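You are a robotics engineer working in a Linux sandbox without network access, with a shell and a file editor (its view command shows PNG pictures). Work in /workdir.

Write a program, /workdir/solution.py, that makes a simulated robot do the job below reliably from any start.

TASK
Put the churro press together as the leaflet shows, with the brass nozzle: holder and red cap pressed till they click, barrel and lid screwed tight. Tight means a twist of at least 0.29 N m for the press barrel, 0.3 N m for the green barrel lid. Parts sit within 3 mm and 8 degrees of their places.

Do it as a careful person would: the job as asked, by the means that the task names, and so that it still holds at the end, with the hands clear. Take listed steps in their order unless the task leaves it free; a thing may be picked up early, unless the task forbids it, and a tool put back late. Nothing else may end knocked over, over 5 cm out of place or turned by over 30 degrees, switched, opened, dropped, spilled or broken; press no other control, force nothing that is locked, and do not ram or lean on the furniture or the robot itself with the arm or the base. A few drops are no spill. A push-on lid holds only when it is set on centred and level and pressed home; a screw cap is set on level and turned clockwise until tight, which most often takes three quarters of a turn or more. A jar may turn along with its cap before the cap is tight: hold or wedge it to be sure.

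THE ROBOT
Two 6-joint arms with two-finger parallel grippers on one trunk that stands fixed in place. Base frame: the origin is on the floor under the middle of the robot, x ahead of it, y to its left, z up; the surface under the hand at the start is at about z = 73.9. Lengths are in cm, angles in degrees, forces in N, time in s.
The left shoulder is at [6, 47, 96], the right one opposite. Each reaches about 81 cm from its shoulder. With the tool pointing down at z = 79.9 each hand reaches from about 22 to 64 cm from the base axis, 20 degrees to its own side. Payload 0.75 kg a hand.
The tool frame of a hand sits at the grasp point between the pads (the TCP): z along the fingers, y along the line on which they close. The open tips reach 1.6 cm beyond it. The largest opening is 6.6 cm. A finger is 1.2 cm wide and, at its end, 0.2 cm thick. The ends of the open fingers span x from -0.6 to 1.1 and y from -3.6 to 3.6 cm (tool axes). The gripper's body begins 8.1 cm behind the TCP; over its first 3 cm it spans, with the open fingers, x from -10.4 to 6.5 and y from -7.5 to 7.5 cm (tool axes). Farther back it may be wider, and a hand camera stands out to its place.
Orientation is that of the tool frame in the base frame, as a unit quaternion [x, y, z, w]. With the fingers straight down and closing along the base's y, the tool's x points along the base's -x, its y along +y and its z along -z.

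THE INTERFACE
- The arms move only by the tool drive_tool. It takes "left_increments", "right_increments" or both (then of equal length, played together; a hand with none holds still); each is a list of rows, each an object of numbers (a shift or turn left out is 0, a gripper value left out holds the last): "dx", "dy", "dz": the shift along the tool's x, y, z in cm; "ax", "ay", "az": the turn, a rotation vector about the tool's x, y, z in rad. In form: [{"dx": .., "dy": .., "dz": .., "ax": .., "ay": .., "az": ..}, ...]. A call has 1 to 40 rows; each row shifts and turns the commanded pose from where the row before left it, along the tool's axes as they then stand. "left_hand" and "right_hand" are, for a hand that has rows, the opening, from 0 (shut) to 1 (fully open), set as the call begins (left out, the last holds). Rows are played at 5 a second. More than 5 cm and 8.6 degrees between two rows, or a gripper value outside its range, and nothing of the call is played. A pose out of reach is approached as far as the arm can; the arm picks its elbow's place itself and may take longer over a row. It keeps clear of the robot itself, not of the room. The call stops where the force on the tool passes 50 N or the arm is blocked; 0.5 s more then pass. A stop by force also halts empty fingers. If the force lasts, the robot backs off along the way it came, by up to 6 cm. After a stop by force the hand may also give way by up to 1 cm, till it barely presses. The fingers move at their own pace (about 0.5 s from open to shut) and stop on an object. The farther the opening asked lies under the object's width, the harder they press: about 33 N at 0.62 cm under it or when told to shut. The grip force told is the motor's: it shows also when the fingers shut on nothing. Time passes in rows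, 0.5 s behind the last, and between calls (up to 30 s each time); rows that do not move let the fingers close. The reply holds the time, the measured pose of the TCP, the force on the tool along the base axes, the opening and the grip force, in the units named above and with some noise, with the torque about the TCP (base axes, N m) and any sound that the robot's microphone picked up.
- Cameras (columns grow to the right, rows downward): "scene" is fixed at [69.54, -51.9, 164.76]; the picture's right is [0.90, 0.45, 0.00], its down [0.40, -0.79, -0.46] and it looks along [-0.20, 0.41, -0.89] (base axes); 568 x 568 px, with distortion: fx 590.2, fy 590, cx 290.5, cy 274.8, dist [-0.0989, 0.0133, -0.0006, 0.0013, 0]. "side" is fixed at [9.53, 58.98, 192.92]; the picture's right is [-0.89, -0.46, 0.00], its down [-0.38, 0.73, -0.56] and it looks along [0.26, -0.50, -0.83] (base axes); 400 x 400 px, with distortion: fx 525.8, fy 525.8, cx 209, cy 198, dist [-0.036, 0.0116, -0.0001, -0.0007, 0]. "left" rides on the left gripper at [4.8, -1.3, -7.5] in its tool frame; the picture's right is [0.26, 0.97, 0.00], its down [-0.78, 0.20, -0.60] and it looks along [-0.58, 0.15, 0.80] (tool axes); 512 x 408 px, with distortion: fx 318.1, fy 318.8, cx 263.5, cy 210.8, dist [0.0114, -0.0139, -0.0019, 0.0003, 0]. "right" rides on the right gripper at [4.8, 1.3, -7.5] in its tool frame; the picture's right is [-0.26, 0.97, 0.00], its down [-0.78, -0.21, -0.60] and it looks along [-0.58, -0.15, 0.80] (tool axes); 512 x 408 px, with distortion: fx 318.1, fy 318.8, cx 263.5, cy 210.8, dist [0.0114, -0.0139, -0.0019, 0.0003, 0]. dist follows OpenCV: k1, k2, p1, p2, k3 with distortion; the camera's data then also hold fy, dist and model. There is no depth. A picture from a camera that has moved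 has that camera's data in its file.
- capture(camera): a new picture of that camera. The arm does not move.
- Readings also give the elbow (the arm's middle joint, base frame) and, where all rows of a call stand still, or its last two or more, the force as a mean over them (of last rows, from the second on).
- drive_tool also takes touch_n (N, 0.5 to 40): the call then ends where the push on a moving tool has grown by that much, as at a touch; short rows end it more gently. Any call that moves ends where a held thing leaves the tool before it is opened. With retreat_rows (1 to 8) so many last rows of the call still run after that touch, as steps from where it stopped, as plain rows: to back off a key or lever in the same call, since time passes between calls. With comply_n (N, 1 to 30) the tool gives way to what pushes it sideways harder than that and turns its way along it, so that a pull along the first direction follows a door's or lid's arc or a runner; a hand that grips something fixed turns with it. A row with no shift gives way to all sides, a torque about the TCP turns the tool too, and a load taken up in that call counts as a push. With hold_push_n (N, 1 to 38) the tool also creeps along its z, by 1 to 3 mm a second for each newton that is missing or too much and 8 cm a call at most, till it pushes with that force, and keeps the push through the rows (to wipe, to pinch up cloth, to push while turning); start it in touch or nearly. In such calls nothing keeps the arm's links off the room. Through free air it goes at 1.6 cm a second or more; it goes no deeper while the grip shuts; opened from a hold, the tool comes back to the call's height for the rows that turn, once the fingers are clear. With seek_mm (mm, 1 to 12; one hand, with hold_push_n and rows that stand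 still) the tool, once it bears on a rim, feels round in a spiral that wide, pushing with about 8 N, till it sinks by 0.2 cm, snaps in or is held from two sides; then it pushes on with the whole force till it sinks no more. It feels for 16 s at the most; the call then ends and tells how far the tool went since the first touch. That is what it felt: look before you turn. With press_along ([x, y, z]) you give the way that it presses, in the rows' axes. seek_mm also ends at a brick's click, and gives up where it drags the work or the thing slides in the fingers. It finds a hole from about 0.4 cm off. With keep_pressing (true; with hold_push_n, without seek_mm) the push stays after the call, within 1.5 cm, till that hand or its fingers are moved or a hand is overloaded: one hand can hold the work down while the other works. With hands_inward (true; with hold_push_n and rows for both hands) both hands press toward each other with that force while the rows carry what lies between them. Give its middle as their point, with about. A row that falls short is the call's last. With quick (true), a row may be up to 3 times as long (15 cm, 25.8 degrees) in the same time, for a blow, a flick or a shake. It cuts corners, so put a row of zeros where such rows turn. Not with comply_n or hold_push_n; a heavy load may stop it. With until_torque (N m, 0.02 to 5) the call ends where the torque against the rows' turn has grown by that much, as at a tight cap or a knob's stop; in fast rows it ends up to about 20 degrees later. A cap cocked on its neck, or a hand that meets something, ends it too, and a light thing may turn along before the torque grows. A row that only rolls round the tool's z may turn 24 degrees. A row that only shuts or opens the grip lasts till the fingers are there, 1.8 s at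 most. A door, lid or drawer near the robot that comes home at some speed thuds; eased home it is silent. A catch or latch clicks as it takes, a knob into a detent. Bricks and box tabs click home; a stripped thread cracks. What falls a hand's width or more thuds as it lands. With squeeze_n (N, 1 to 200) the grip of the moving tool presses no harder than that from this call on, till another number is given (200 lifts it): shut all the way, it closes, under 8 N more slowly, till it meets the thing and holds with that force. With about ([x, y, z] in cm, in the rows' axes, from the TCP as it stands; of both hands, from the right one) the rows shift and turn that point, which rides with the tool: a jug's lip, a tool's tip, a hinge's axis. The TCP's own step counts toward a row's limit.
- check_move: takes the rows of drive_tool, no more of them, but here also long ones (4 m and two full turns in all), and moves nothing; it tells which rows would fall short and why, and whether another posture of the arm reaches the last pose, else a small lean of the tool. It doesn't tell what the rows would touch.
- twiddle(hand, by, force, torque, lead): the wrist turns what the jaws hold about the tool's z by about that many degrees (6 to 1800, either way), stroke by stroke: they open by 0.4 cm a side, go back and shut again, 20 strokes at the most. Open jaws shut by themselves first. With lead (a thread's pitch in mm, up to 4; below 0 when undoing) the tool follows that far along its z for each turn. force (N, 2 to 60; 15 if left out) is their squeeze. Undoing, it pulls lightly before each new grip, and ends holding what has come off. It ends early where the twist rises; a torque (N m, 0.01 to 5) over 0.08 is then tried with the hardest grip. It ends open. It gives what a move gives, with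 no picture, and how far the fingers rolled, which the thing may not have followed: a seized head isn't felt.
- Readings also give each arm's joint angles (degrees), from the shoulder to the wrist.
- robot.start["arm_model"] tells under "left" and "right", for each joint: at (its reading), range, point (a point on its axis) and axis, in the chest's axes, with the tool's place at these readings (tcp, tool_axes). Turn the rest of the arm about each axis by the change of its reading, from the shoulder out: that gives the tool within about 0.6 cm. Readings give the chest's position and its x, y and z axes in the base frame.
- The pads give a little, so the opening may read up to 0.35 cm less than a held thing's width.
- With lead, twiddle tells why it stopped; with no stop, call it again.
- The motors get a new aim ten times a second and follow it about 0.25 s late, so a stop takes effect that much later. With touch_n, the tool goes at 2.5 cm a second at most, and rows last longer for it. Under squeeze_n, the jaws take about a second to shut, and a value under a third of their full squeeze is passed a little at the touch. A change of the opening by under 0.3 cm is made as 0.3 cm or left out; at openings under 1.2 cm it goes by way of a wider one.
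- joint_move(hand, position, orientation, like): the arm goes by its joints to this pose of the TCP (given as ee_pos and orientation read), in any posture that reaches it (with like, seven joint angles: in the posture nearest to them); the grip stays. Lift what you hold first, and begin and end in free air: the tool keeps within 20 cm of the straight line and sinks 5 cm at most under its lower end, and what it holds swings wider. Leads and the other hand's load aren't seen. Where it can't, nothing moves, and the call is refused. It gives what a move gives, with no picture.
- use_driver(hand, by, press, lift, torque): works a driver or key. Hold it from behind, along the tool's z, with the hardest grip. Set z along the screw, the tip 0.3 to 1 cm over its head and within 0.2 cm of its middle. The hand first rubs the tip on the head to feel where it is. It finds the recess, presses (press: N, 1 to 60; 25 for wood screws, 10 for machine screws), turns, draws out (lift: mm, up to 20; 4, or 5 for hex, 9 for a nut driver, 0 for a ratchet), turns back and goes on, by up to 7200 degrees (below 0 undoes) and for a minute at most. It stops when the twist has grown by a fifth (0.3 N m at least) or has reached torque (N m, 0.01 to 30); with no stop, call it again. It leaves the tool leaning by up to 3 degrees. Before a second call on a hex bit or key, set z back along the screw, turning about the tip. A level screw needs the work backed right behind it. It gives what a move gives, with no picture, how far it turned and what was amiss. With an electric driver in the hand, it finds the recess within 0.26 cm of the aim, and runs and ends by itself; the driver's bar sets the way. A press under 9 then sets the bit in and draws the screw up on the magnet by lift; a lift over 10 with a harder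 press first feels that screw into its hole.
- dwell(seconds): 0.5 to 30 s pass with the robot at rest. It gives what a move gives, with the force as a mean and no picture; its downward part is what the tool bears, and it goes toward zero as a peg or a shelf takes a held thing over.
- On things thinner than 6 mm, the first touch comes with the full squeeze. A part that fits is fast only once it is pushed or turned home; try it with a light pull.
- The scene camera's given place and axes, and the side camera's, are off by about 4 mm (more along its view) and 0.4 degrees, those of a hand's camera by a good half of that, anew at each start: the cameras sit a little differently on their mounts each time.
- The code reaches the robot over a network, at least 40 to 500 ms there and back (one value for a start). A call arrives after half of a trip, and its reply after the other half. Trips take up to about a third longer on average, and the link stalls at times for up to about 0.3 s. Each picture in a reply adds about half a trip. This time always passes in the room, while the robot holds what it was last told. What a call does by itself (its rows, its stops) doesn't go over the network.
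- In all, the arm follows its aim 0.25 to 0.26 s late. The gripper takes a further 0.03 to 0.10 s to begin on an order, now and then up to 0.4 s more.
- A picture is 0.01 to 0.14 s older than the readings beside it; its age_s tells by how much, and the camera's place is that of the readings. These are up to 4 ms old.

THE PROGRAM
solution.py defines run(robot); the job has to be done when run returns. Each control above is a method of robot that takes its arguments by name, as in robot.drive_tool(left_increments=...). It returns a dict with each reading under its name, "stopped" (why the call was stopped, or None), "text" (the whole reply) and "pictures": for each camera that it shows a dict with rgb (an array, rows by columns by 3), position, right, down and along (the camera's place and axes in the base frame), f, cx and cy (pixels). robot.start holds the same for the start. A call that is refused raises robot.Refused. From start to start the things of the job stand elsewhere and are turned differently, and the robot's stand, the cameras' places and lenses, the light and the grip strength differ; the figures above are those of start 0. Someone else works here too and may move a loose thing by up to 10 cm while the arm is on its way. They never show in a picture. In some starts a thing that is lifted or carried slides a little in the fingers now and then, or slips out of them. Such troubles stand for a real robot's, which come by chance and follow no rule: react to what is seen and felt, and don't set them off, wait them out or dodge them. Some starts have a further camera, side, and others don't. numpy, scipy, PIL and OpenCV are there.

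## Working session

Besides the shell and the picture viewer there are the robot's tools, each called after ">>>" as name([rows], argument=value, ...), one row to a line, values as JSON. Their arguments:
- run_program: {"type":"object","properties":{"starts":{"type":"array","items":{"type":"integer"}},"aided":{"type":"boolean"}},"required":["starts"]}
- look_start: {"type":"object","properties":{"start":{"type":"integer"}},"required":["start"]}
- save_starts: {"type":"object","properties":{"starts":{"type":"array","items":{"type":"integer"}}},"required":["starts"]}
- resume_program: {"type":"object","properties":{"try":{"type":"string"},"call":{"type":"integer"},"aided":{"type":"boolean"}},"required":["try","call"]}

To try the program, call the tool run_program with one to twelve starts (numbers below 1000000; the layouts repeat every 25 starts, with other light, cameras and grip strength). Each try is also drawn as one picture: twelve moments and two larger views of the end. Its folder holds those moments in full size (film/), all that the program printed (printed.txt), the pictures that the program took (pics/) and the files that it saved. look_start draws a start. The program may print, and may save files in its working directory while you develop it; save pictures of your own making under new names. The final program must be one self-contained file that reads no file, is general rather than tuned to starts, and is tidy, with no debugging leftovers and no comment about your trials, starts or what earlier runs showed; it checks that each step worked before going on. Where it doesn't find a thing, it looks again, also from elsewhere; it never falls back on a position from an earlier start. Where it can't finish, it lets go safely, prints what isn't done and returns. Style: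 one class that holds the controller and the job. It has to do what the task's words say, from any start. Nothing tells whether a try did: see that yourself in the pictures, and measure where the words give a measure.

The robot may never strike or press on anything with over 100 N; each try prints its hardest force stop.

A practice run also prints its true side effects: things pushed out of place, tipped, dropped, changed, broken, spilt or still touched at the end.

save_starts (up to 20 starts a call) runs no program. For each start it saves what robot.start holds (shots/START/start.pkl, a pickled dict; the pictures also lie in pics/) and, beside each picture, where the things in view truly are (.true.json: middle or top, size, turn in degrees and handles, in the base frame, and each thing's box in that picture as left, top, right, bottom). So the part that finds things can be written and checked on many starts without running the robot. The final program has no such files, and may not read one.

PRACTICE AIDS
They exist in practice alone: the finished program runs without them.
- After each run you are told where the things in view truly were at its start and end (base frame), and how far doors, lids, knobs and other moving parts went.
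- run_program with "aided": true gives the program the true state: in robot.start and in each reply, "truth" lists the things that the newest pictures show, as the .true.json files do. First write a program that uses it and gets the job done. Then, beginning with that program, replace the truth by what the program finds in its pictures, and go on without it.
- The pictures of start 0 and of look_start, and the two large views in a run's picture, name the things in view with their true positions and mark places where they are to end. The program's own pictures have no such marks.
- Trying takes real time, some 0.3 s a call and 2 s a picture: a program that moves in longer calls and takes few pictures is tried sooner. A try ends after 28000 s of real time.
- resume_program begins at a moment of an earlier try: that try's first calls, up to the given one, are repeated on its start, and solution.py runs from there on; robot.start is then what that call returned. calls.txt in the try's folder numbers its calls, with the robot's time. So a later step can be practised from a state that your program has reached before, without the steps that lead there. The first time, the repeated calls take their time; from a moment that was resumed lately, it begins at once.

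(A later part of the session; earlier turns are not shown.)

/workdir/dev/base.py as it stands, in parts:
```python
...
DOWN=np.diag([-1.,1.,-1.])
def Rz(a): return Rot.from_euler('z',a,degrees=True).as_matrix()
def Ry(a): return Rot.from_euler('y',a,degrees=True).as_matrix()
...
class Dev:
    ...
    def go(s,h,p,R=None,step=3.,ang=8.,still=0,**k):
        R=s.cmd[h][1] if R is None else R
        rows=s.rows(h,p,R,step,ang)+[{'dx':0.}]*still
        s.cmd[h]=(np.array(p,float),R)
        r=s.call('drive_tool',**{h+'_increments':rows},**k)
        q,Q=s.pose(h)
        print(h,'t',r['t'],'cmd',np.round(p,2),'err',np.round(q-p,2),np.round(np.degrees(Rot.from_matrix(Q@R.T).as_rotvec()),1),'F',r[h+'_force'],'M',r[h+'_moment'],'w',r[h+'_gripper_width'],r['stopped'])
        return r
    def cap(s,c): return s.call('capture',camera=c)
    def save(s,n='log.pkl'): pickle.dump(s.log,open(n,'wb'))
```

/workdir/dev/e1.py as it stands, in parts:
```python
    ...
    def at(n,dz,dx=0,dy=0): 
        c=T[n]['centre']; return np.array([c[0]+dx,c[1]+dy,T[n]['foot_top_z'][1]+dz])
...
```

View /workdir/pics/a.png

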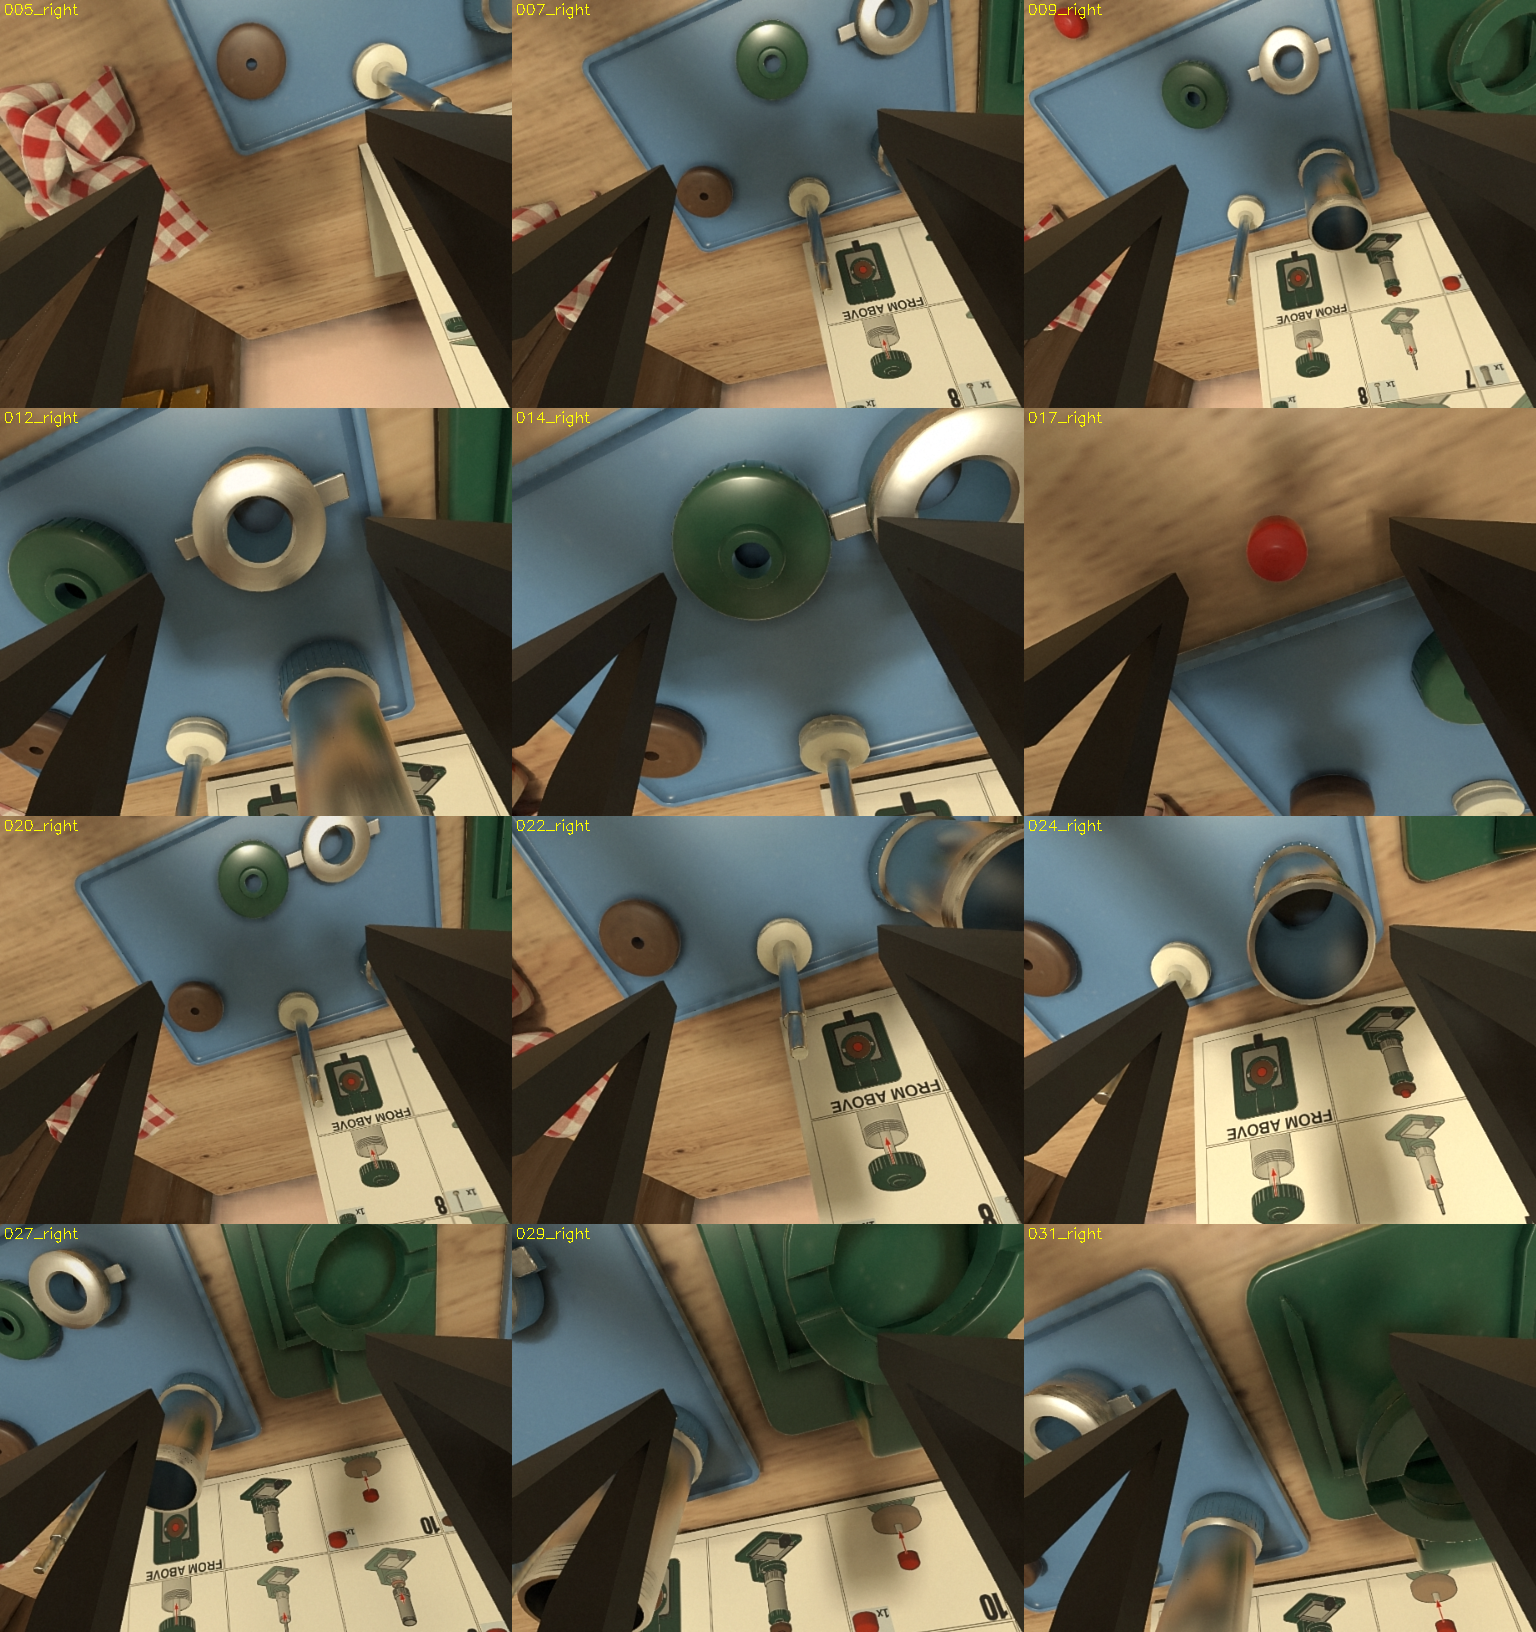

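View /workdir/pics/b.png

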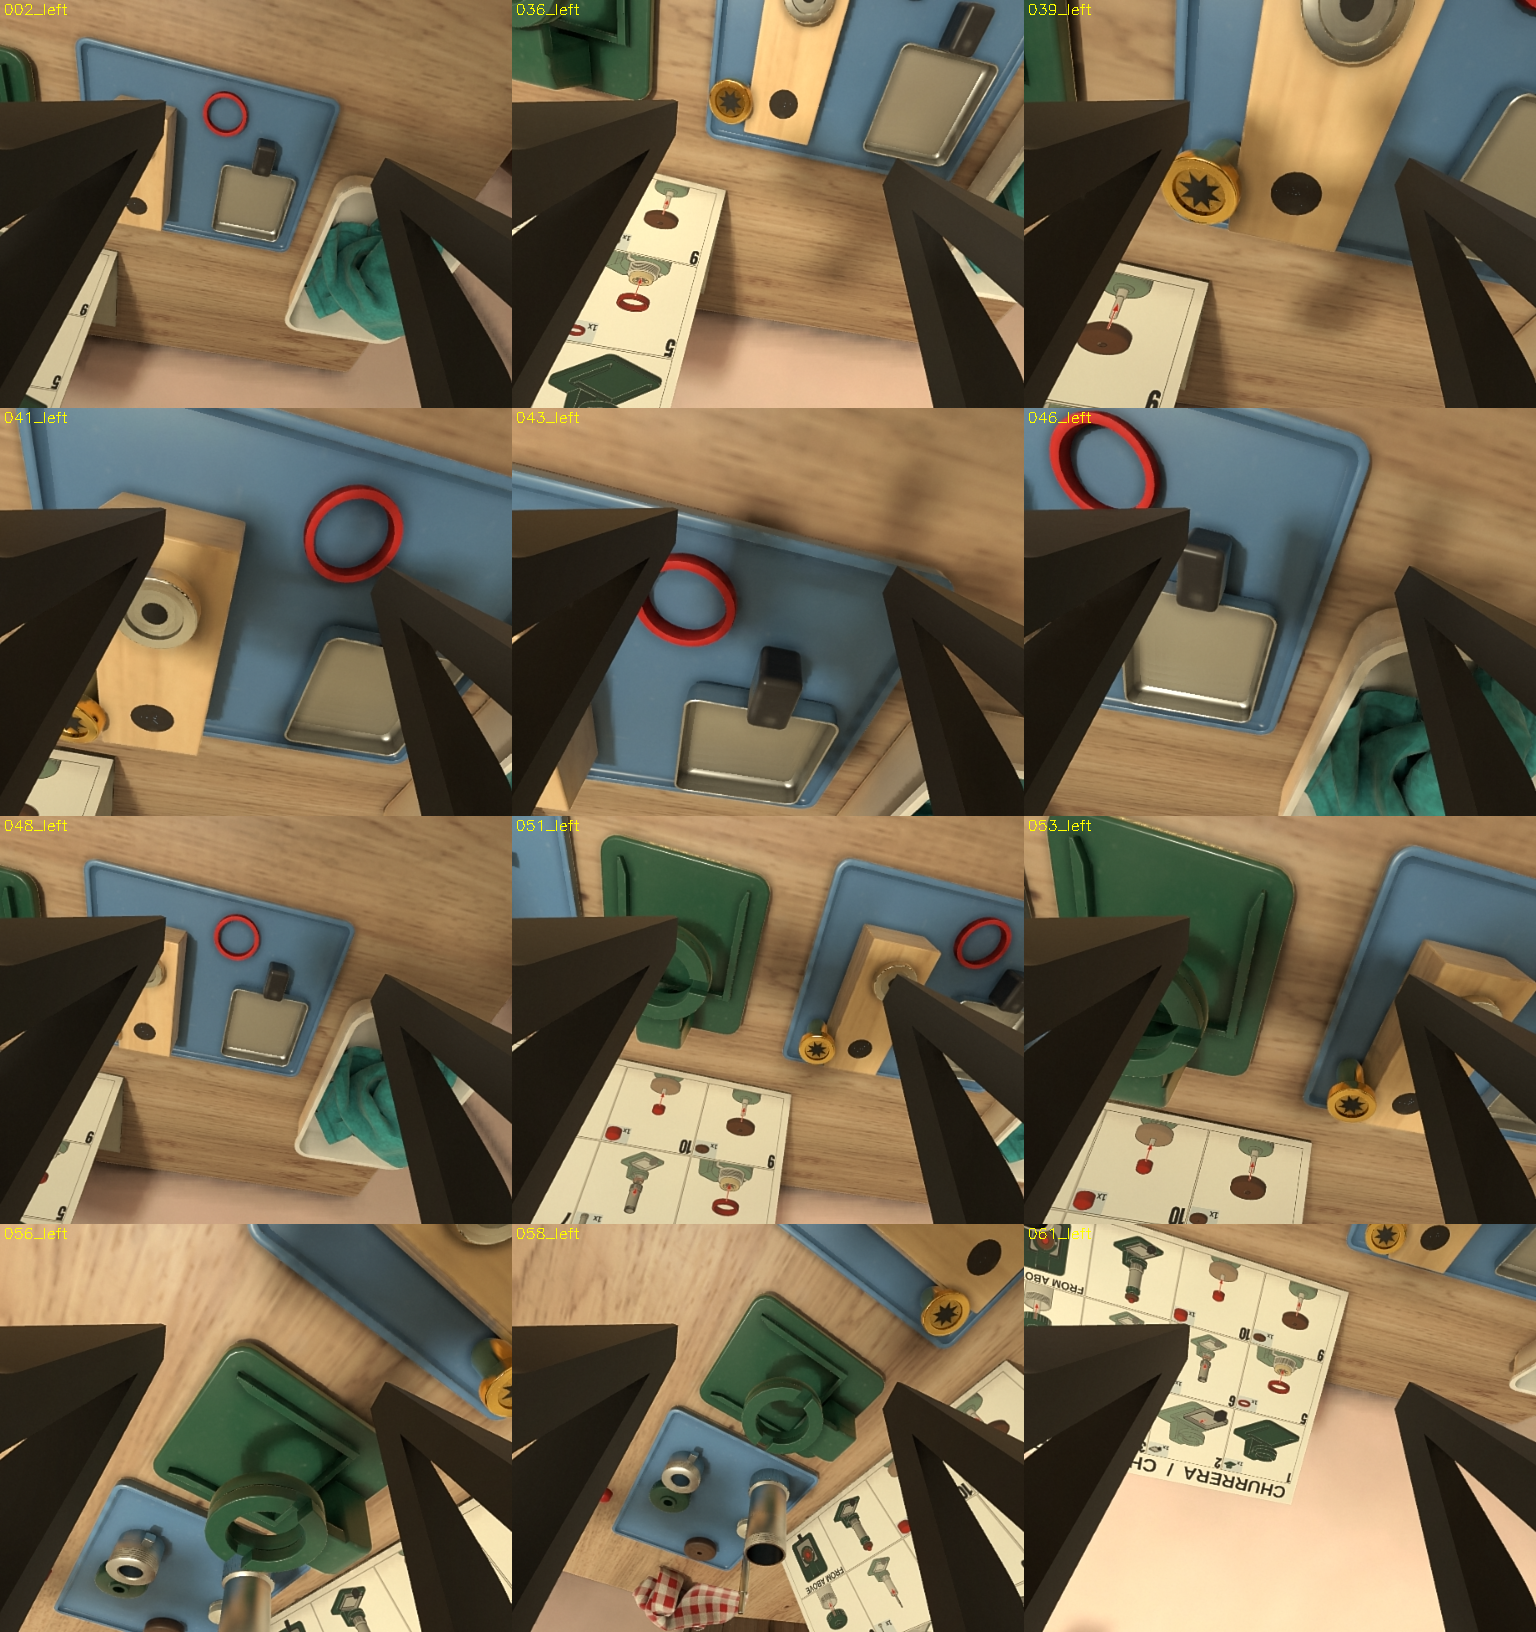

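```bash
cd /workdir; cat > dev/kin.py <<'E'
import numpy as np
from scipy.spatial.transform import Rotation as Rot
J=[0,1,3,4,5,6]
class Kin:
    def __init__(s,m,chest=(0,0,96.)):
        s.at=np.radians(np.array(m['at'])[J]); s.pt=np.array(m['point'])[J]+chest; s.ax=np.array(m['axis'])[J]
        s.ax/=np.linalg.norm(s.ax,axis=1)[:,None]
        s.tcp=np.array(m['tcp'])+chest; s.R=Rot.from_matrix(np.array(m['tool_axes']).T).as_matrix()
    def fk(s,q,full=False):
        R=np.eye(3);t=np.zeros(3);A=[];P=[]
        for k in range(6):
            A.append(R@s.ax[k]);P.append(R@s.pt[k]+t)
            r=Rot.from_rotvec(s.ax[k]*(q[k]-s.at[k])).as_matrix()
            t=t+R@(s.pt[k]-r@s.pt[k]);R=R@r
        p=R@s.tcp+t;Q=R@s.R
        if full:
            A=np.array(A);P=np.array(P)
            return p,Q,np.vstack([np.cross(A,p-P).T,A.T]),A,P
        return p,Q
    def ik(s,p,R,q):
        q=q.copy()
        for _ in range(30):
            a,B,Jm,_,_=s.fk(q,True)
            e=np.r_[p-a,Rot.from_matrix(R@B.T).as_rotvec()]
            q+=np.clip(np.linalg.solve(Jm,e),-.3,.3)
            if np.abs(e).max()<1e-6:break
        return q
def qof(r,h): return np.radians(np.array(r[h+'_joint angles'])[J])
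E
python3 - <<'E'
import pickle,sys,numpy as np
sys.path.insert(0,'dev')
from kin import *
np.set_printoptions(precision=2,suppress=True,linewidth=160)
L=pickle.load(open('runs/004_start0/log.pkl','rb'))
st=L[0][2]
K={h:Kin(st['arm_model'][h]) for h in('left','right')}
for h in K:
    p,Q,Jm,A,P=K[h].fk(np.zeros(6),True); print(h,p,'\n',Q,'\n',np.c_[A,P])
for e in L[1:20]:
    if e[0]=='drive_tool':
        h='left' if 'left_increments' in e[1] else 'right'; r=e[2]
        q=qof(r,h); p,Q,Jm,A,P=K[h].fk(q,True)
        qm=K[h].ik(np.array(r[h+'_ee_pos']),Rot.from_quat(r[h+'_orientation']).as_matrix(),q)
        qc=K[h].ik(*e[3][h],q)
        tau=Jm.T@np.r_[np.array(r[h+'_force'])/100,r[h+'_moment']]
        print(h,'fkerr',p-r[h+'_ee_pos'],'q',np.degrees(q),'qc-q',np.degrees(qc-qm),'tau',tau)
print(L[4][2]['truth']); print(L[4][2]['taken'], L[3][2]['right_orientation'], L[4][2]['pictures']['right']['along'])
E
```

```text
left [ 11.94  47.   175.98] 
 [[ 1.  0. -0.]
 [-0.  1. -0.]
 [ 0.  0.  1.]] 
 [[  0.     0.    -1.     6.    47.    91.19]
 [  0.     1.     0.     6.    47.    96.  ]
 [  0.     1.     0.    11.96  47.   126.  ]
 [  0.     0.    -1.    11.95  47.   145.99]
 [  0.     1.     0.    11.95  47.   156.  ]
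 [  0.     0.    -1.    11.95  46.99 166.48]]
right [ 11.96 -46.99 175.96] 
 [[ 1. -0. -0.]
 [ 0.  1.  0.]
 [ 0. -0.  1.]] 
 [[  0.     0.     1.     6.   -47.    91.2 ]
 [  0.     1.     0.     6.   -47.    96.  ]
 [  0.     1.    -0.    11.96 -47.   126.  ]
 [  0.    -0.     1.    11.96 -47.   146.  ]
 [  0.     1.    -0.    11.97 -47.   155.99]
 [  0.     0.     1.    11.96 -47.   166.47]]
left fkerr [ 0.02 -0.    0.06] q [37.2  1.5 96.2  0.3 82.5 37.2] qc-q [ 0.01 -0.23 -0.13 -0.37  0.06  0.06] tau [ 0.08 -0.17 -2.52  0.03 -1.56  0.12]
right fkerr [ 0.03 -0.02 -0.01] q [ 9.4 35.4 56.7  0.1 88.5  9.5] qc-q [-0.24 -0.58  0.71 -0.1  -0.69 -0.47] tau [0.46 1.64 4.08 0.25 2.93 0.11]
right fkerr [ 0.05 -0.    0.01] q [23.7 21.6 79.4 -0.1 80.1 23.6] qc-q [ 0.18 -1.25  0.76  0.01 -0.64  0.29] tau [-0.08 -0.01 -3.3  -0.04 -2.5  -0.07]
right fkerr [-0.01  0.04  0.06] q [33.8 28.1 65.3 -0.2 87.2 33.6] qc-q [ 0.01  0.01 -0.11  0.19 -0.44  0.11] tau [-0.12  1.12  3.53 -0.01  2.44 -0.12]
right fkerr [-0.    0.06  0.06] q [33.8 38.3 80.3 -0.3 61.  33.7] qc-q [ 0.05  0.01  1.22  0.22 -0.93  0.17] tau [ 0.21 -1.85 -1.53  0.04 -0.34 -0.06]
right fkerr [ 0.    0.04 -0.  ] q [24.5 34.4 92.6  0.  53.1 24.4] qc-q [-0.62 -0.78  0.93  0.07 -0.31 -0.66] tau [ 0.39 -1.32 -3.48  0.29 -1.87  0.12]
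right fkerr [-0.   -0.    0.01] q [ 18.4  21.7 119.6   0.   39.1  18.3] qc-q [-0.67 -0.65  0.55 -0.06 -0.37 -0.63] tau [-0.06  0.67 -1.99 -0.04 -1.33  0.02]
right fkerr [ 0.02 -0.03 -0.05] q [23.6 19.9 81.2  0.  79.2 23.7] qc-q [ 0.22  0.45 -0.92  0.01  0.22  0.1 ] tau [ 0.05  1.08  3.67  0.01  2.21 -0.1 ]
right fkerr [0.02 0.   0.07] q [20.1 41.4 54.9  0.  84.1 20.2] qc-q [-0.36  0.22 -0.35 -0.01 -0.24 -0.47] tau [0.29 1.64 4.22 0.15 3.15 0.1 ]
right fkerr [ 0.01  0.02 -0.  ] q [ 28.   63.6  15.3   0.  102.1  27.8] qc-q [ 0.46 -1.    1.69 -0.02 -1.72  0.69] tau [-0.57 -0.39  0.71 -0.17  1.64 -0.1 ]
[{'name': 'green press stand', 'centre': [51.1, -4.9, 78.3], 'size': [14.0, 17.0, 8.7], 'yaw': -89.0, 'tilt': 0, 'foot_top_z': [73.9, 82.6]}, {'name': 'drip pan', 'centre': [51.0, 27.7, 75.9], 'size': [9.0, 13.6, 2.8], 'yaw': -87.0, 'tilt': 0, 'foot_top_z': [74.5, 77.3]}, {'name': 'brass star nozzle', 'centre': [55.9, 10.4, 76.9], 'size': [3.6, 3.6, 4.7], 'yaw': -100.0, 'tilt': 6, 'foot_top_z': [74.4, 79.5]}, {'name': 'red seal ring', 'centre': [42.8, 22.1, 75.0], 'size': [4.7, 4.7, 0.9], 'yaw': -87.0, 'tilt': 0, 'foot_top_z': [74.5, 75.4]}, {'name': 'plunger', 'centre': [61.0, -28.7, 81.4], 'size': [4.1, 4.1, 13.7], 'yaw': -77.0, 'tilt': 0, 'foot_top_z': [74.5, 88.2]}, {'name': 'wooden palm disc', 'centre': [57.3, -38.7, 75.3], 'size': [5.6, 5.6, 1.6], 'yaw': -110.0, 'tilt': 0, 'foot_top_z': [74.5, 76.1]}, {'name': 'nozzle holder', 'centre': [47.0, -19.6, 76.2], 'size': [7.2, 4.8, 3.4], 'yaw': -86.0, 'tilt': 0, 'foot_top_z': [74.5, 77.9]}, {'name': 'press barrel', 'centre': [57.9, -18.9, 80.3], 'size': [5.7, 5.7, 11.5], 'yaw': -86.0, 'tilt': 0, 'foot_top_z': [74.5, 86.0]}, {'name': 'green barrel lid', 'centre': [47.6, -28.6, 75.6], 'size': [5.8, 5.8, 2.1], 'yaw': -86.0, 'tilt':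 0, 'foot_top_z': [74.5, 76.6]}, {'name': 'red end cap', 'centre': [39.5, -36.3, 74.7], 'size': [2.2, 2.2, 1.6], 'yaw': -8.0, 'tilt': 0, 'foot_top_z': [73.9, 75.5]}, {'name': 'plunger tray', 'centre': [53.1, -28.7, 74.5], 'size': [29.0, 22.0, 1.2], 'yaw': -86.0, 'tilt': 0, 'foot_top_z': [73.9, 75.1]}, {'name': 'red napkin', 'centre': [62.8, -56.5, 76.4], 'corners': [[74.4, -61.3, 74.0], [73.3, -48.4, 74.0], [54.4, -49.7, 74.9], [53.8, -62.2, 75.3]], 'top_z': 81.9, 'own_corners': [[54.2, -50.7, 74.0], [55.4, -61.0, 74.0], [63.2, -66.1, 71.8], [73.3, -48.4, 74.0]], 'lies_open': 0.29}, {'name': 'plain steel nozzle', 'centre': [47.1, 14.1, 77.1], 'size': [3.6, 3.6, 4.7], 'yaw': -87.0, 'tilt': 0, 'foot_top_z': [74.7, 79.4]}, {'name': 'nozzle tray', 'centre': [49.7, 20.8, 76.2], 'size': [27.0, 22.0, 4.6], 'yaw': -87.0, 'tilt': 0, 'foot_top_z': [73.9, 78.5]}, {'name': 'churro press leaflet', 'centre': [77.1, -9.9, 87.2], 'size': [42.0, 19.3, 26.5], 'yaw': -90.0, 'tilt': 0, 'foot_top_z': [73.9, 100.5]}, {'name': 'small teal t-shirt', 'centre': [57.9, 47.0, 77.7], 'corners': [[67.6, 41.6, 76.3], [65.8, 50.0, 77.0], [47.4, 52.1, 75.1], [53.1, 37.7, 77.0]], 'top_z': 85.5, 'own_corners': [[51.3, 46.5, 74.5], [56.0, 47.1, 74.5], [61.7, 38.3, 75.2], [52.8, 51.8, 74.4]], 'lies_open': 0.18, 'neck': [67.1, 45.3, 74.5]}]
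 [0.002, 1.0, 0.0, -0.005] [ 0.57 -0.15 -0.81]
```

```bash
cd /workdir; cat >> dev/base.py <<'E'
SH={'left':np.array([6,47,96.]),'right':np.array([6,-47,96.])}
def reach(h,p,R): return np.linalg.norm(np.array(p)-19.98*R[:,2]-SH[h])
def toolR(yaw,tilt=0,az=None):
    """yaw of the hand, and lean of the fingers toward azimuth az"""
    az=yaw if az is None else az
    return Rz(az)@Ry(-tilt)@Rz(yaw-az)@DOWN
CAM={'left':(np.array([4.8,-1.3,-7.5]),np.array([-.58,.15,.8])),'right':(np.array([4.8,1.3,-7.5]),np.array([-.58,-.15,.8]))}
def aim(h,target,dist,R,off=np.array([0,0,0.])):
    c,a=CAM[h]; a=a+off; a=a/np.linalg.norm(a)
    return np.array(target)-R@(c+a*dist)
E
cat > dev/e2.py <<'E'
def run(robot):
    d=Dev(robot); rng=np.random.default_rng(1)
    T={t['name']:t for t in robot.start['truth']}
    S=np.array(T['green press stand']['centre'])
    for h,sg,tray in(('right',-1,'plunger tray'),('left',1,'nozzle tray')):
        o='left' if h=='right' else 'right'
        d.go(o,[30,-sg*42,102],DOWN)
        n=0
        while n<26:
            tg=(S if n%2 else np.array(T[tray]['centre']))+rng.uniform(-4,4,3)*[1,1,0]
            R=toolR(-sg*rng.uniform(-40,100),rng.uniform(-25,30),-sg*rng.uniform(0,70))
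            p=aim(h,tg,rng.uniform(20,38),R,np.array([.25,0,.1]))
            if reach(h,p,R)>58.5 or p[2]<S[2]+14 or p[0]>52 or p[0]<26 or (p-8*R[:,2]-12*R[:,0])[2]<S[2]+17: continue
            d.go(h,p,R,step=4.5,still=2); d.cap(h); n+=1
    d.cap('scene'); d.cap('side')
    d.save()
E
cat dev/base.py dev/e2.py > solution.py
```

```text
(no output)
```

>>> run_program(starts=[0,7,18], aided=true)

```text
start 0: the program ran to its end; ended at 167 s after 108 calls; force stops 0; side effects: none; picture: runs/005_start0/film.png
truly, at the start (base frame, cm): green press stand middle [51.1, -4.9, 78.3], turned -89.0 degrees; drip pan middle [51.0, 27.7, 75.9], turned -87.0 degrees; brass star nozzle middle [55.9, 10.4, 76.9], turned -100.0 degrees; red seal ring middle [42.8, 22.1, 75.0], turned -87.0 degrees; plunger middle [61.0, -28.7, 81.4], turned -77.0 degrees; wooden palm disc middle [57.3, -38.7, 75.3], turned -110.0 degrees; nozzle holder middle [47.0, -19.6, 76.2], turned -86.0 degrees; press barrel middle [57.9, -18.9, 80.3], turned -86.0 degrees; green barrel lid middle [47.6, -28.6, 75.6], turned -86.0 degrees; red end cap middle [39.5, -36.3, 74.7], turned -8.0 degrees; plain steel nozzle middle [47.1, 14.1, 77.1], turned -87.0 degrees; nozzle tray middle [49.7, 20.8, 76.2], turned -87.0 degrees; plunger tray middle [53.1, -28.7, 74.5], turned -86.0 degrees; red napkin middle [62.8, -56.5, 76.4], its own corners [[54.2, -50.7, 74.0], [55.4, -61.0, 74.0], [63.2, -66.1, 71.8], [73.3, -48.4, 74.0]], 29% lying open
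truly, at the end (base frame, cm): green press stand middle [51.1, -4.9, 78.3], turned -89.0 degrees; drip pan middle [51.0, 27.7, 75.9], turned -87.0 degrees; brass star nozzle middle [55.9, 10.4, 76.9], turned -100.0 degrees; red seal ring middle [42.8, 22.1, 75.0], turned -87.0 degrees; plunger middle [61.0, -28.7, 81.4], turned -77.0 degrees; wooden palm disc middle [57.3, -38.7, 75.3], turned -110.0 degrees; nozzle holder middle [47.0, -19.6, 76.2], turned -86.0 degrees; press barrel middle [57.9, -18.9, 80.3], turned -86.0 degrees; green barrel lid middle [47.6, -28.6, 75.6], turned -86.0 degrees; red end cap middle [39.5, -36.3, 74.7], turned -8.0 degrees; plain steel nozzle middle [47.1, 14.1, 77.1], turned -87.0 degrees; nozzle tray middle [49.7, 20.8, 76.2], turned -87.0 degrees; plunger tray middle [53.1, -28.7, 74.5], turned -86.0 degrees; churro press leaflet middle [77.1, -9.9, 87.2], turned -90.0 degrees; red napkin middle [62.8, -56.5, 76.4], its own corners [[54.2, -50.7, 74.0], [55.4, -61.0, 74.0], [63.2, -66.1, 71.8], [73.3, -48.4, 74.0]], 29% lying open
 [44.66  2.09 92.6 ] err [-0.25  0.18  0.07] [ 0.2  0.5 -0.3] F [-4.6, 5.1, 0.0] M [0.12, 0.14, -0.07] w 6.59 None
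left t 108.9 cmd [33.92 26.86 97.91] err [ 0.13 -0.46  0.16] [-0.1 -0.  -0.6] F [5.2, -4.8, -0.3] M [0.01, -0.14, -0.14] w 6.59 None
left t 111.8 cmd [ 39.9    2.06 100.85] err [0.12 0.35 0.11] [-0.2  0.1  0.5] F [-6.6, 11.7, -4.5] M [-0.21, 0.01, 0.04] w 6.59 None
left t 114.7 cmd [50.57 25.1  94.52] err [-0.41  0.03 -0.1 ] [-0.5 -0.   0.4] F [-12.2, 5.5, -1.3] M [-0.02, -0.12, 0.1] w 6.59 None
left t 118.0 cmd [41.69  1.04 99.2 ] err [-0.02  0.02  0.01] [ 0.1  0.1 -0.4] F [-10.6, 13.2, -5.5] M [-0.13, -0.04, -0.12] w 6.59 None
left t 120.5 cmd [ 33.41  21.16 100.33] err [-0.19 -0.23 -0.02] [-0.1  0.4 -0.3] F [5.0, -6.9, 0.6] M [0.1, 0.14, -0.01] w 6.59 None
left t 123.4 cmd [ 39.88   0.24 101.46] err [ 0.    0.28 -0.01] [ 0.3  0.  -0.2] F [-6.0, 9.1, -2.2] M [0.13, 0.1, -0.09] w 6.59 None
left t 127.3 cmd [44.26 31.03 96.96] err [ 0.05 -0.17 -0.47] [-0.7  0.9  0.1] F [8.1, -3.4, 0.3] M [-0.05, 0.05, 0.09] w 6.59 None
left t 130.9 cmd [40.14 -1.9  96.43] err [-0.2   0.36 -0.02] [ 0.4  0.1 -0.3] F [-6.4, 11.9, -2.4] M [-0.02, 0.01, -0.14] w 6.59 None
left t 135.3 cmd [ 42.53  28.83 102.44] err [ 0.13 -0.05 -0.48] [-0.7  0.6 -0.1] F [5.6, -2.1, -1.1] M [-0.1, -0.06, 0.06] w 6.59 None
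left t 139.6 cmd [41.73  3.34 96.4 ] err [-0.24  0.33  0.05] [-0.   0.3 -0.2] F [-6.4, 8.4, -1.8] M [0.06, 0.09, -0.1] w 6.59 None
left t 142.1 cmd [36.15 23.42 92.59] err [-0.33 -0.33 -0.12] [-0.5  0.6 -0.3] F [5.6, -6.0, -0.4] M [0.07, 0.17, 0.08] w 6.59 None
left t 145.0 cmd [42.68 -2.77 98.61] err [0.03 0.19 0.14] [ 0.1 -0.2 -0.2] F [-11.3, 13.8, -3.9] M [0.07, -0.11, -0.08] w 6.59 None
left t 149.9 cmd [51.96 22.89 92.32] err [-0.17 -0.32 -1.09] [-0.2  1.2  0.4] F [17.1, -9.5, 1.0] M [0.02, 0.12, 0.13] w 6.59 None
left t 152.6 cmd [ 41.4    5.9  103.24] err [-0.05 -0.01 -1.1 ] [ 1.1  0.9 -0.6] F [-2.9, 3.2, -4.9] M [-0.14, -0.02, -0.15] w 6.59 None
left t 157.1 cmd [43.48 14.08 92.78] err [-0.   -0.35  0.19] [-0.3 -0.2 -0.8] F [3.8, -2.5, 2.7] M [0.13, 0.02, -0.09] w 6.59 None
left t 159.8 cmd [43.45  3.04 95.68] err [ 0.15  0.21 -1.  ] [1.  0.7 0.4] F [7.6, -9.6, 0.0] M [0.13, 0.13, 0.11] w 6.59 None
left t 162.3 cmd [40.82 15.76 98.17] err [-0.07 -0.36 -0.45] [-0.   0.3 -0.6] F [8.0, -7.7, 0.9] M [0.0, -0.11, -0.09] w 6.59 None
left t 166.0 cmd [39.73 -0.73 93.6 ] err [-0.03  0.21 -0.03] [-0.  -0.1  0.6] F [-5.3, 10.7, -1.2] M [0.03, 0.12, 0.17] w 6.59 None

start 7: the program ran to its end; ended at 150 s after 108 calls; force stops 0; side effects: none; picture: runs/005_start7/film.png
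truly, at the start (base frame, cm): green press stand middle [50.0, 10.4, 78.6], turned -92.0 degrees; drip pan middle [49.5, 41.6, 76.2], turned -176.0 degrees; brass star nozzle middle [52.5, 29.6, 77.4], turned -87.0 degrees; red seal ring middle [39.7, 44.1, 75.3], turned 52.0 degrees; plunger middle [54.1, -13.7, 81.7], turned -88.0 degrees; wooden palm disc middle [50.3, -24.8, 75.6], turned -157.0 degrees; nozzle holder middle [42.8, -5.1, 76.5], turned -88.0 degrees; press barrel middle [53.7, -4.7, 80.6], turned -88.0 degrees; green barrel lid middle [44.2, -14.4, 75.9], turned -178.0 degrees; red end cap middle [39.5, -21.2, 75.6], turned 176.0 degrees; plain steel nozzle middle [44.5, 29.2, 77.4], turned -87.0 degrees; plunger tray middle [48.6, -14.4, 74.8], turned -88.0 degrees; nozzle tray middle [47.1, 35.9, 76.5], turned -87.0 degrees
truly, at the end (base frame, cm): green press stand middle [50.0, 10.4, 78.6], turned -92.0 degrees; drip pan middle [49.5, 41.6, 76.2], turned -176.0 degrees; brass star nozzle middle [52.5, 29.6, 77.4], turned -87.0 degrees; red seal ring middle [39.7, 44.1, 75.3], turned 52.0 degrees; plunger middle [54.1, -13.7, 81.7], turned -88.0 degrees; wooden palm disc middle [50.3, -24.8, 75.6], turned -157.0 degrees; nozzle holder middle [42.8, -5.1, 76.5], turned -88.0 degrees; press barrel middle [53.7, -4.7, 80.6], turned -88.0 degrees; green barrel lid middle [44.2, -14.4, 75.9], turned -178.0 degrees; red end cap middle [39.5, -21.2, 75.6], turned 176.0 degrees; plain steel nozzle middle [44.5, 29.2, 77.4], turned -87.0 degrees; nozzle tray middle [47.1, 35.9, 76.5], turned -87.0 degrees; churro press leaflet middle [74.1, 9.0, 87.5], turned -88.0 degrees; plunger tray middle [48.6, -14.4, 74.8], turned -88.0 degrees; red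 napkin middle [60.3, -41.5, 76.8], its own corners [[51.6, -35.6, 74.3], [52.9, -46.0, 74.3], [60.7, -51.1, 72.1], [70.8, -33.3, 74.3]], 29% lying open

left t 100.6 cmd [44.56  9.59 98.8 ] err [-0.24  0.25 -0.02] [-0.   0.7 -0.3] F [-9.3, 9.4, -2.6] M [0.04, 0.11, -0.08] w 6.6 None
left t 103.8 cmd [37.81 43.84 99.08] err [ 0.08 -0.22 -0.14] [-1.1  0.4 -0.1] F [8.4, -1.2, 0.8] M [0.02, 0.0, 0.05] w 6.6 None
left t 107.5 cmd [45.56  6.67 94.69] err [-0.02  0.14  0.01] [-0.2  0.3 -0.1] F [-10.9, 12.5, -3.0] M [-0.1, -0.04, -0.07] w 6.6 None
left t 110.0 cmd [38.5  36.63 96.32] err [-0.03 -0.12 -0.21] [-0.6  0.1  0.1] F [7.9, -2.5, -0.6] M [0.03, -0.12, 0.1] w 6.6 None
left t 113.2 cmd [41.92 16.5  96.1 ] err [-0.19  0.4   0.11] [-0.1  0.4  0.7] F [-4.0, 3.9, -0.3] M [0.1, 0.09, 0.06] w 6.6 None
left t 115.9 cmd [43.27 48.46 95.99] err [-0.42 -0.24 -0.24] [-1.1  0.5  0.3] F [-6.8, -1.6, -1.9] M [0.06, -0.09, 0.08] w 6.6 None
left t 119.3 cmd [35.95 13.77 97.76] err [-0.11  0.21 -0.  ] [-0.3 -0.   0.1] F [-4.7, 7.8, -1.6] M [-0.09, 0.01, -0.1] w 6.6 None
left t 121.4 cmd [40.25 27.8  97.99] err [-0.23 -0.28  0.16] [-0.6  0.2 -0.1] F [-9.3, 5.5, -2.0] M [-0.01, -0.15, 0.09] w 6.6 None
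left t 123.7 cmd [32.91 12.4  94.69] err [-0.04  0.02  0.3 ] [-0.2 -0.4  0.2] F [2.1, -3.5, 3.0] M [0.14, 0.09, -0.01] w 6.6 None
left t 126.3 cmd [40.11 30.2  92.98] err [-0.21 -0.23 -0.19] [-0.5  0.3 -0.2] F [7.1, -4.6, -0.2] M [0.1, 0.1, 0.06] w 6.6 None
left t 128.6 cmd [ 38.08   8.51 103.99] err [-0.19  0.29  0.02] [ 0.3 -0.  -0.1] F [-6.2, 9.1, -4.6] M [-0.03, -0.09, -0.11] w 6.6 None
left t 131.9 cmd [ 35.07  39.04 102.37] err [ 0.01 -0.19 -0.2 ] [-0.8  0.2 -0.1] F [7.6, -3.0, 2.8] M [-0.02, 0.13, 0.14] w 6.6 None
left t 134.7 cmd [ 38.3   12.24 101.4 ] err [-0.33  0.37 -0.11] [0.2 0.4 0.1] F [-5.6, 7.3, -2.0] M [0.07, 0.12, -0.12] w 6.6 None
left t 136.8 cmd [ 34.97  32.29 102.99] err [-0.01 -0.06 -0.2 ] [-0.6  0.2  0.2] F [6.7, -4.2, 1.8] M [-0.06, 0.09, 0.09] w 6.6 None
left t 139.3 cmd [45.39 11.34 93.07] err [-0.06  0.21  0.03] [0.  0.1 0.4] F [-12.1, 12.2, -2.9] M [-0.11, -0.07, 0.06] w 6.6 None
left t 141.7 cmd [34.99 37.56 95.63] err [-0.13 -0.33 -0.05] [-0.6  0.4  0.1] F [7.4, -2.1, 1.6] M [0.09, 0.13, 0.06] w 6.6 None
left t 144.8 cmd [ 36.72  11.38 104.67] err [-0.39  0.35 -0.06] [-0.   0.1 -0.3] F [-5.5, 8.2, -4.1] M [-0.06, -0.05, -0.06] w 6.6 None
left t 147.2 cmd [47.31 29.23 93.71] err [-0.35 -0.24  0.07] [-0.7  0.3  0.2] F [-12.6, 5.2, -2.3] M [-0.13, -0.14, 0.09] w 6.6 None
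left t 149.7 cmd [45.29 13.59 93.32] err [ 0.    0.04 -0.49] [ 0.5  0.9 -0.4] F [10.8, -6.3, -0.4] M [0.05, 0.14, -0.13] w 6.6 None

start 18: the program ran to its end; ended at 150 s after 108 calls; force stops 0; side effects: none; picture: runs/005_start18/film.png
truly, at the start (base frame, cm): green press stand middle [45.2, -0.8, 79.0], turned 97.0 degrees; drip pan middle [52.9, 30.1, 76.7], turned -86.0 degrees; brass star nozzle middle [43.8, 14.9, 77.6], turned -170.0 degrees; red seal ring middle [44.8, 24.4, 75.7], turned -86.0 degrees; plunger middle [63.6, -24.4, 82.1], turned 133.0 degrees; wooden palm disc middle [57.5, -37.3, 76.1], turned 119.0 degrees; nozzle holder middle [50.7, -19.0, 77.0], turned 8.0 degrees; press barrel middle [60.4, -16.4, 81.0], turned -85.0 degrees; green barrel lid middle [50.2, -26.2, 76.3], turned -85.0 degrees; red end cap middle [44.2, -36.0, 75.5], turned -111.0 degrees; plain steel nozzle middle [49.2, 16.5, 77.8], turned -86.0 degrees; plunger tray middle [55.7, -26.3, 75.3], turned -85.0 degrees; nozzle tray middle [51.7, 23.2, 77.0], turned -86.0 degrees
truly, at the end (base frame, cm): green press stand middle [45.2, -0.8, 79.0], turned 97.0 degrees; drip pan middle [52.9, 30.1, 76.7], turned -86.0 degrees; brass star nozzle middle [43.8, 14.9, 77.6], turned -170.0 degrees; red seal ring middle [44.8, 24.4, 75.7], turned -86.0 degrees; plunger middle [63.6, -24.4, 82.1], turned 133.0 degrees; wooden palm disc middle [57.5, -37.3, 76.1], turned 119.0 degrees; nozzle holder middle [50.7, -19.0, 77.0], turned 8.0 degrees; press barrel middle [60.4, -16.4, 81.0], turned -85.0 degrees; green barrel lid middle [50.2, -26.2, 76.3], turned -85.0 degrees; red end cap middle [44.2, -36.0, 75.5], turned -111.0 degrees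; plain steel nozzle middle [49.2, 16.5, 77.8], turned -86.0 degrees; nozzle tray middle [51.7, 23.2, 77.0], turned -86.0 degrees; plunger tray middle [55.7, -26.3, 75.3], turned -85.0 degrees; churro press leaflet middle [80.8, 8.2, 87.9], turned -87.0 degrees
6 cmd [ 38.     9.06 102.56] err [-0.1   0.04  0.01] [ 0.   0.1 -0.2] F [-7.0, 11.3, -5.9] M [-0.02, -0.14, -0.11] w 6.61 None
left t 98.5 cmd [48.35 27.48 96.  ] err [ 0.01 -0.12  0.54] [-0.9 -0.3 -0.7] F [2.1, -0.6, 3.6] M [0.11, 0.05, -0.17] w 6.61 None
left t 100.8 cmd [35.79  5.14 99.9 ] err [-0.25  0.31  0.22] [ 0.   0.2 -0.1] F [-5.9, 7.8, -3.2] M [-0.02, -0.06, 0.01] w 6.61 None
left t 102.8 cmd [ 35.41  23.56 101.13] err [-0.05 -0.1  -0.05] [-0.4  0.4 -0. ] F [7.0, -6.4, 2.2] M [-0.01, 0.1, 0.11] w 6.61 None
left t 105.1 cmd [38.58  0.6  98.05] err [-0.11  0.32  0.09] [0.1 0.5 0.4] F [-9.1, 15.7, -5.5] M [-0.15, 0.05, 0.08] w 6.61 None
left t 108.2 cmd [ 40.48  28.34 100.16] err [ 0.05 -0.17 -0.1 ] [-0.4  0.3 -0.4] F [8.1, -3.6, 1.2] M [0.13, 0.13, -0.06] w 6.61 None
left t 111.7 cmd [39.76  9.43 99.76] err [0.06 0.36 0.06] [-0.3  0.3  0.5] F [-8.7, 9.6, -4.8] M [-0.13, 0.0, 0.09] w 6.61 None
left t 114.0 cmd [ 51.69  29.37 100.56] err [-0.24  0.05 -0.1 ] [-0.7  0.5  0.1] F [-12.3, 4.9, -4.3] M [0.04, -0.08, 0.11] w 6.61 None
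left t 117.8 cmd [34.24  2.2  97.13] err [-0.03  0.19  0.09] [ 0.3 -0.1 -0.5] F [-5.5, 10.7, -2.1] M [-0.12, 0.0, -0.13] w 6.61 None
left t 121.7 cmd [ 44.53  31.23 103.24] err [-0.05 -0.02 -1.09] [-0.5  1.7  0.1] F [0.4, -1.0, -5.9] M [-0.07, -0.1, 0.11] w 6.61 None
left t 125.6 cmd [35.83  7.44 97.1 ] err [0.29 0.   0.55] [-0.6 -0.4 -0.2] F [1.0, -0.4, 4.0] M [0.1, 0.12, -0.09] w 6.61 None
left t 127.8 cmd [38.15 25.82 93.39] err [ 0.19 -0.39 -0.22] [-0.7  0.7 -0.3] F [6.9, -5.5, -0.9] M [0.07, 0.15, 0.03] w 6.61 None
left t 130.0 cmd [40.03  1.4  93.29] err [-0.01  0.17 -0.07] [0.1 0.6 0.1] F [-10.3, 15.1, -2.5] M [-0.11, -0.01, 0.15] w 6.61 None
left t 132.9 cmd [43.28 25.33 97.31] err [ 0.05 -0.24 -0.41] [-0.3  0.4 -0.9] F [9.8, -3.8, 0.1] M [0.11, 0.04, -0.15] w 6.61 None
left t 137.6 cmd [ 35.5   10.   103.94] err [-0.05  0.22  0.1 ] [0.1 0.5 0.3] F [-6.9, 9.6, -5.7] M [-0.11, 0.0, 0.12] w 6.61 None
left t 141.6 cmd [45.48 16.48 93.58] err [-0.17 -0.14  0.17] [-0.5  0.3 -0.8] F [-9.8, 8.0, -1.4] M [0.1, 0.02, -0.1] w 6.61 None
left t 143.9 cmd [ 33.38   3.14 105.5 ] err [-0.05  0.2  -0.01] [0.2 0.1 0. ] F [-9.3, 14.8, -7.4] M [-0.08, 0.08, 0.09] w 6.61 None
left t 146.8 cmd [49.3  29.65 94.58] err [-0.18 -0.04 -0.23] [-0.4  0.8  0.1] F [-11.2, 5.0, -1.7] M [-0.06, -0.04, 0.15] w 6.61 None
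left t 149.7 cmd [37.55  7.14 96.38] err [-0.03  0.22 -0.36] [ 0.7  0.5 -0.5] F [-0.4, 0.7, -1.7] M [0.12, 0.13, -0.07] w 6.61 None
```

```bash
ls /workdir/runs
```

```text
003_start3
004_start0
005_start0
005_start18
005_start7
```

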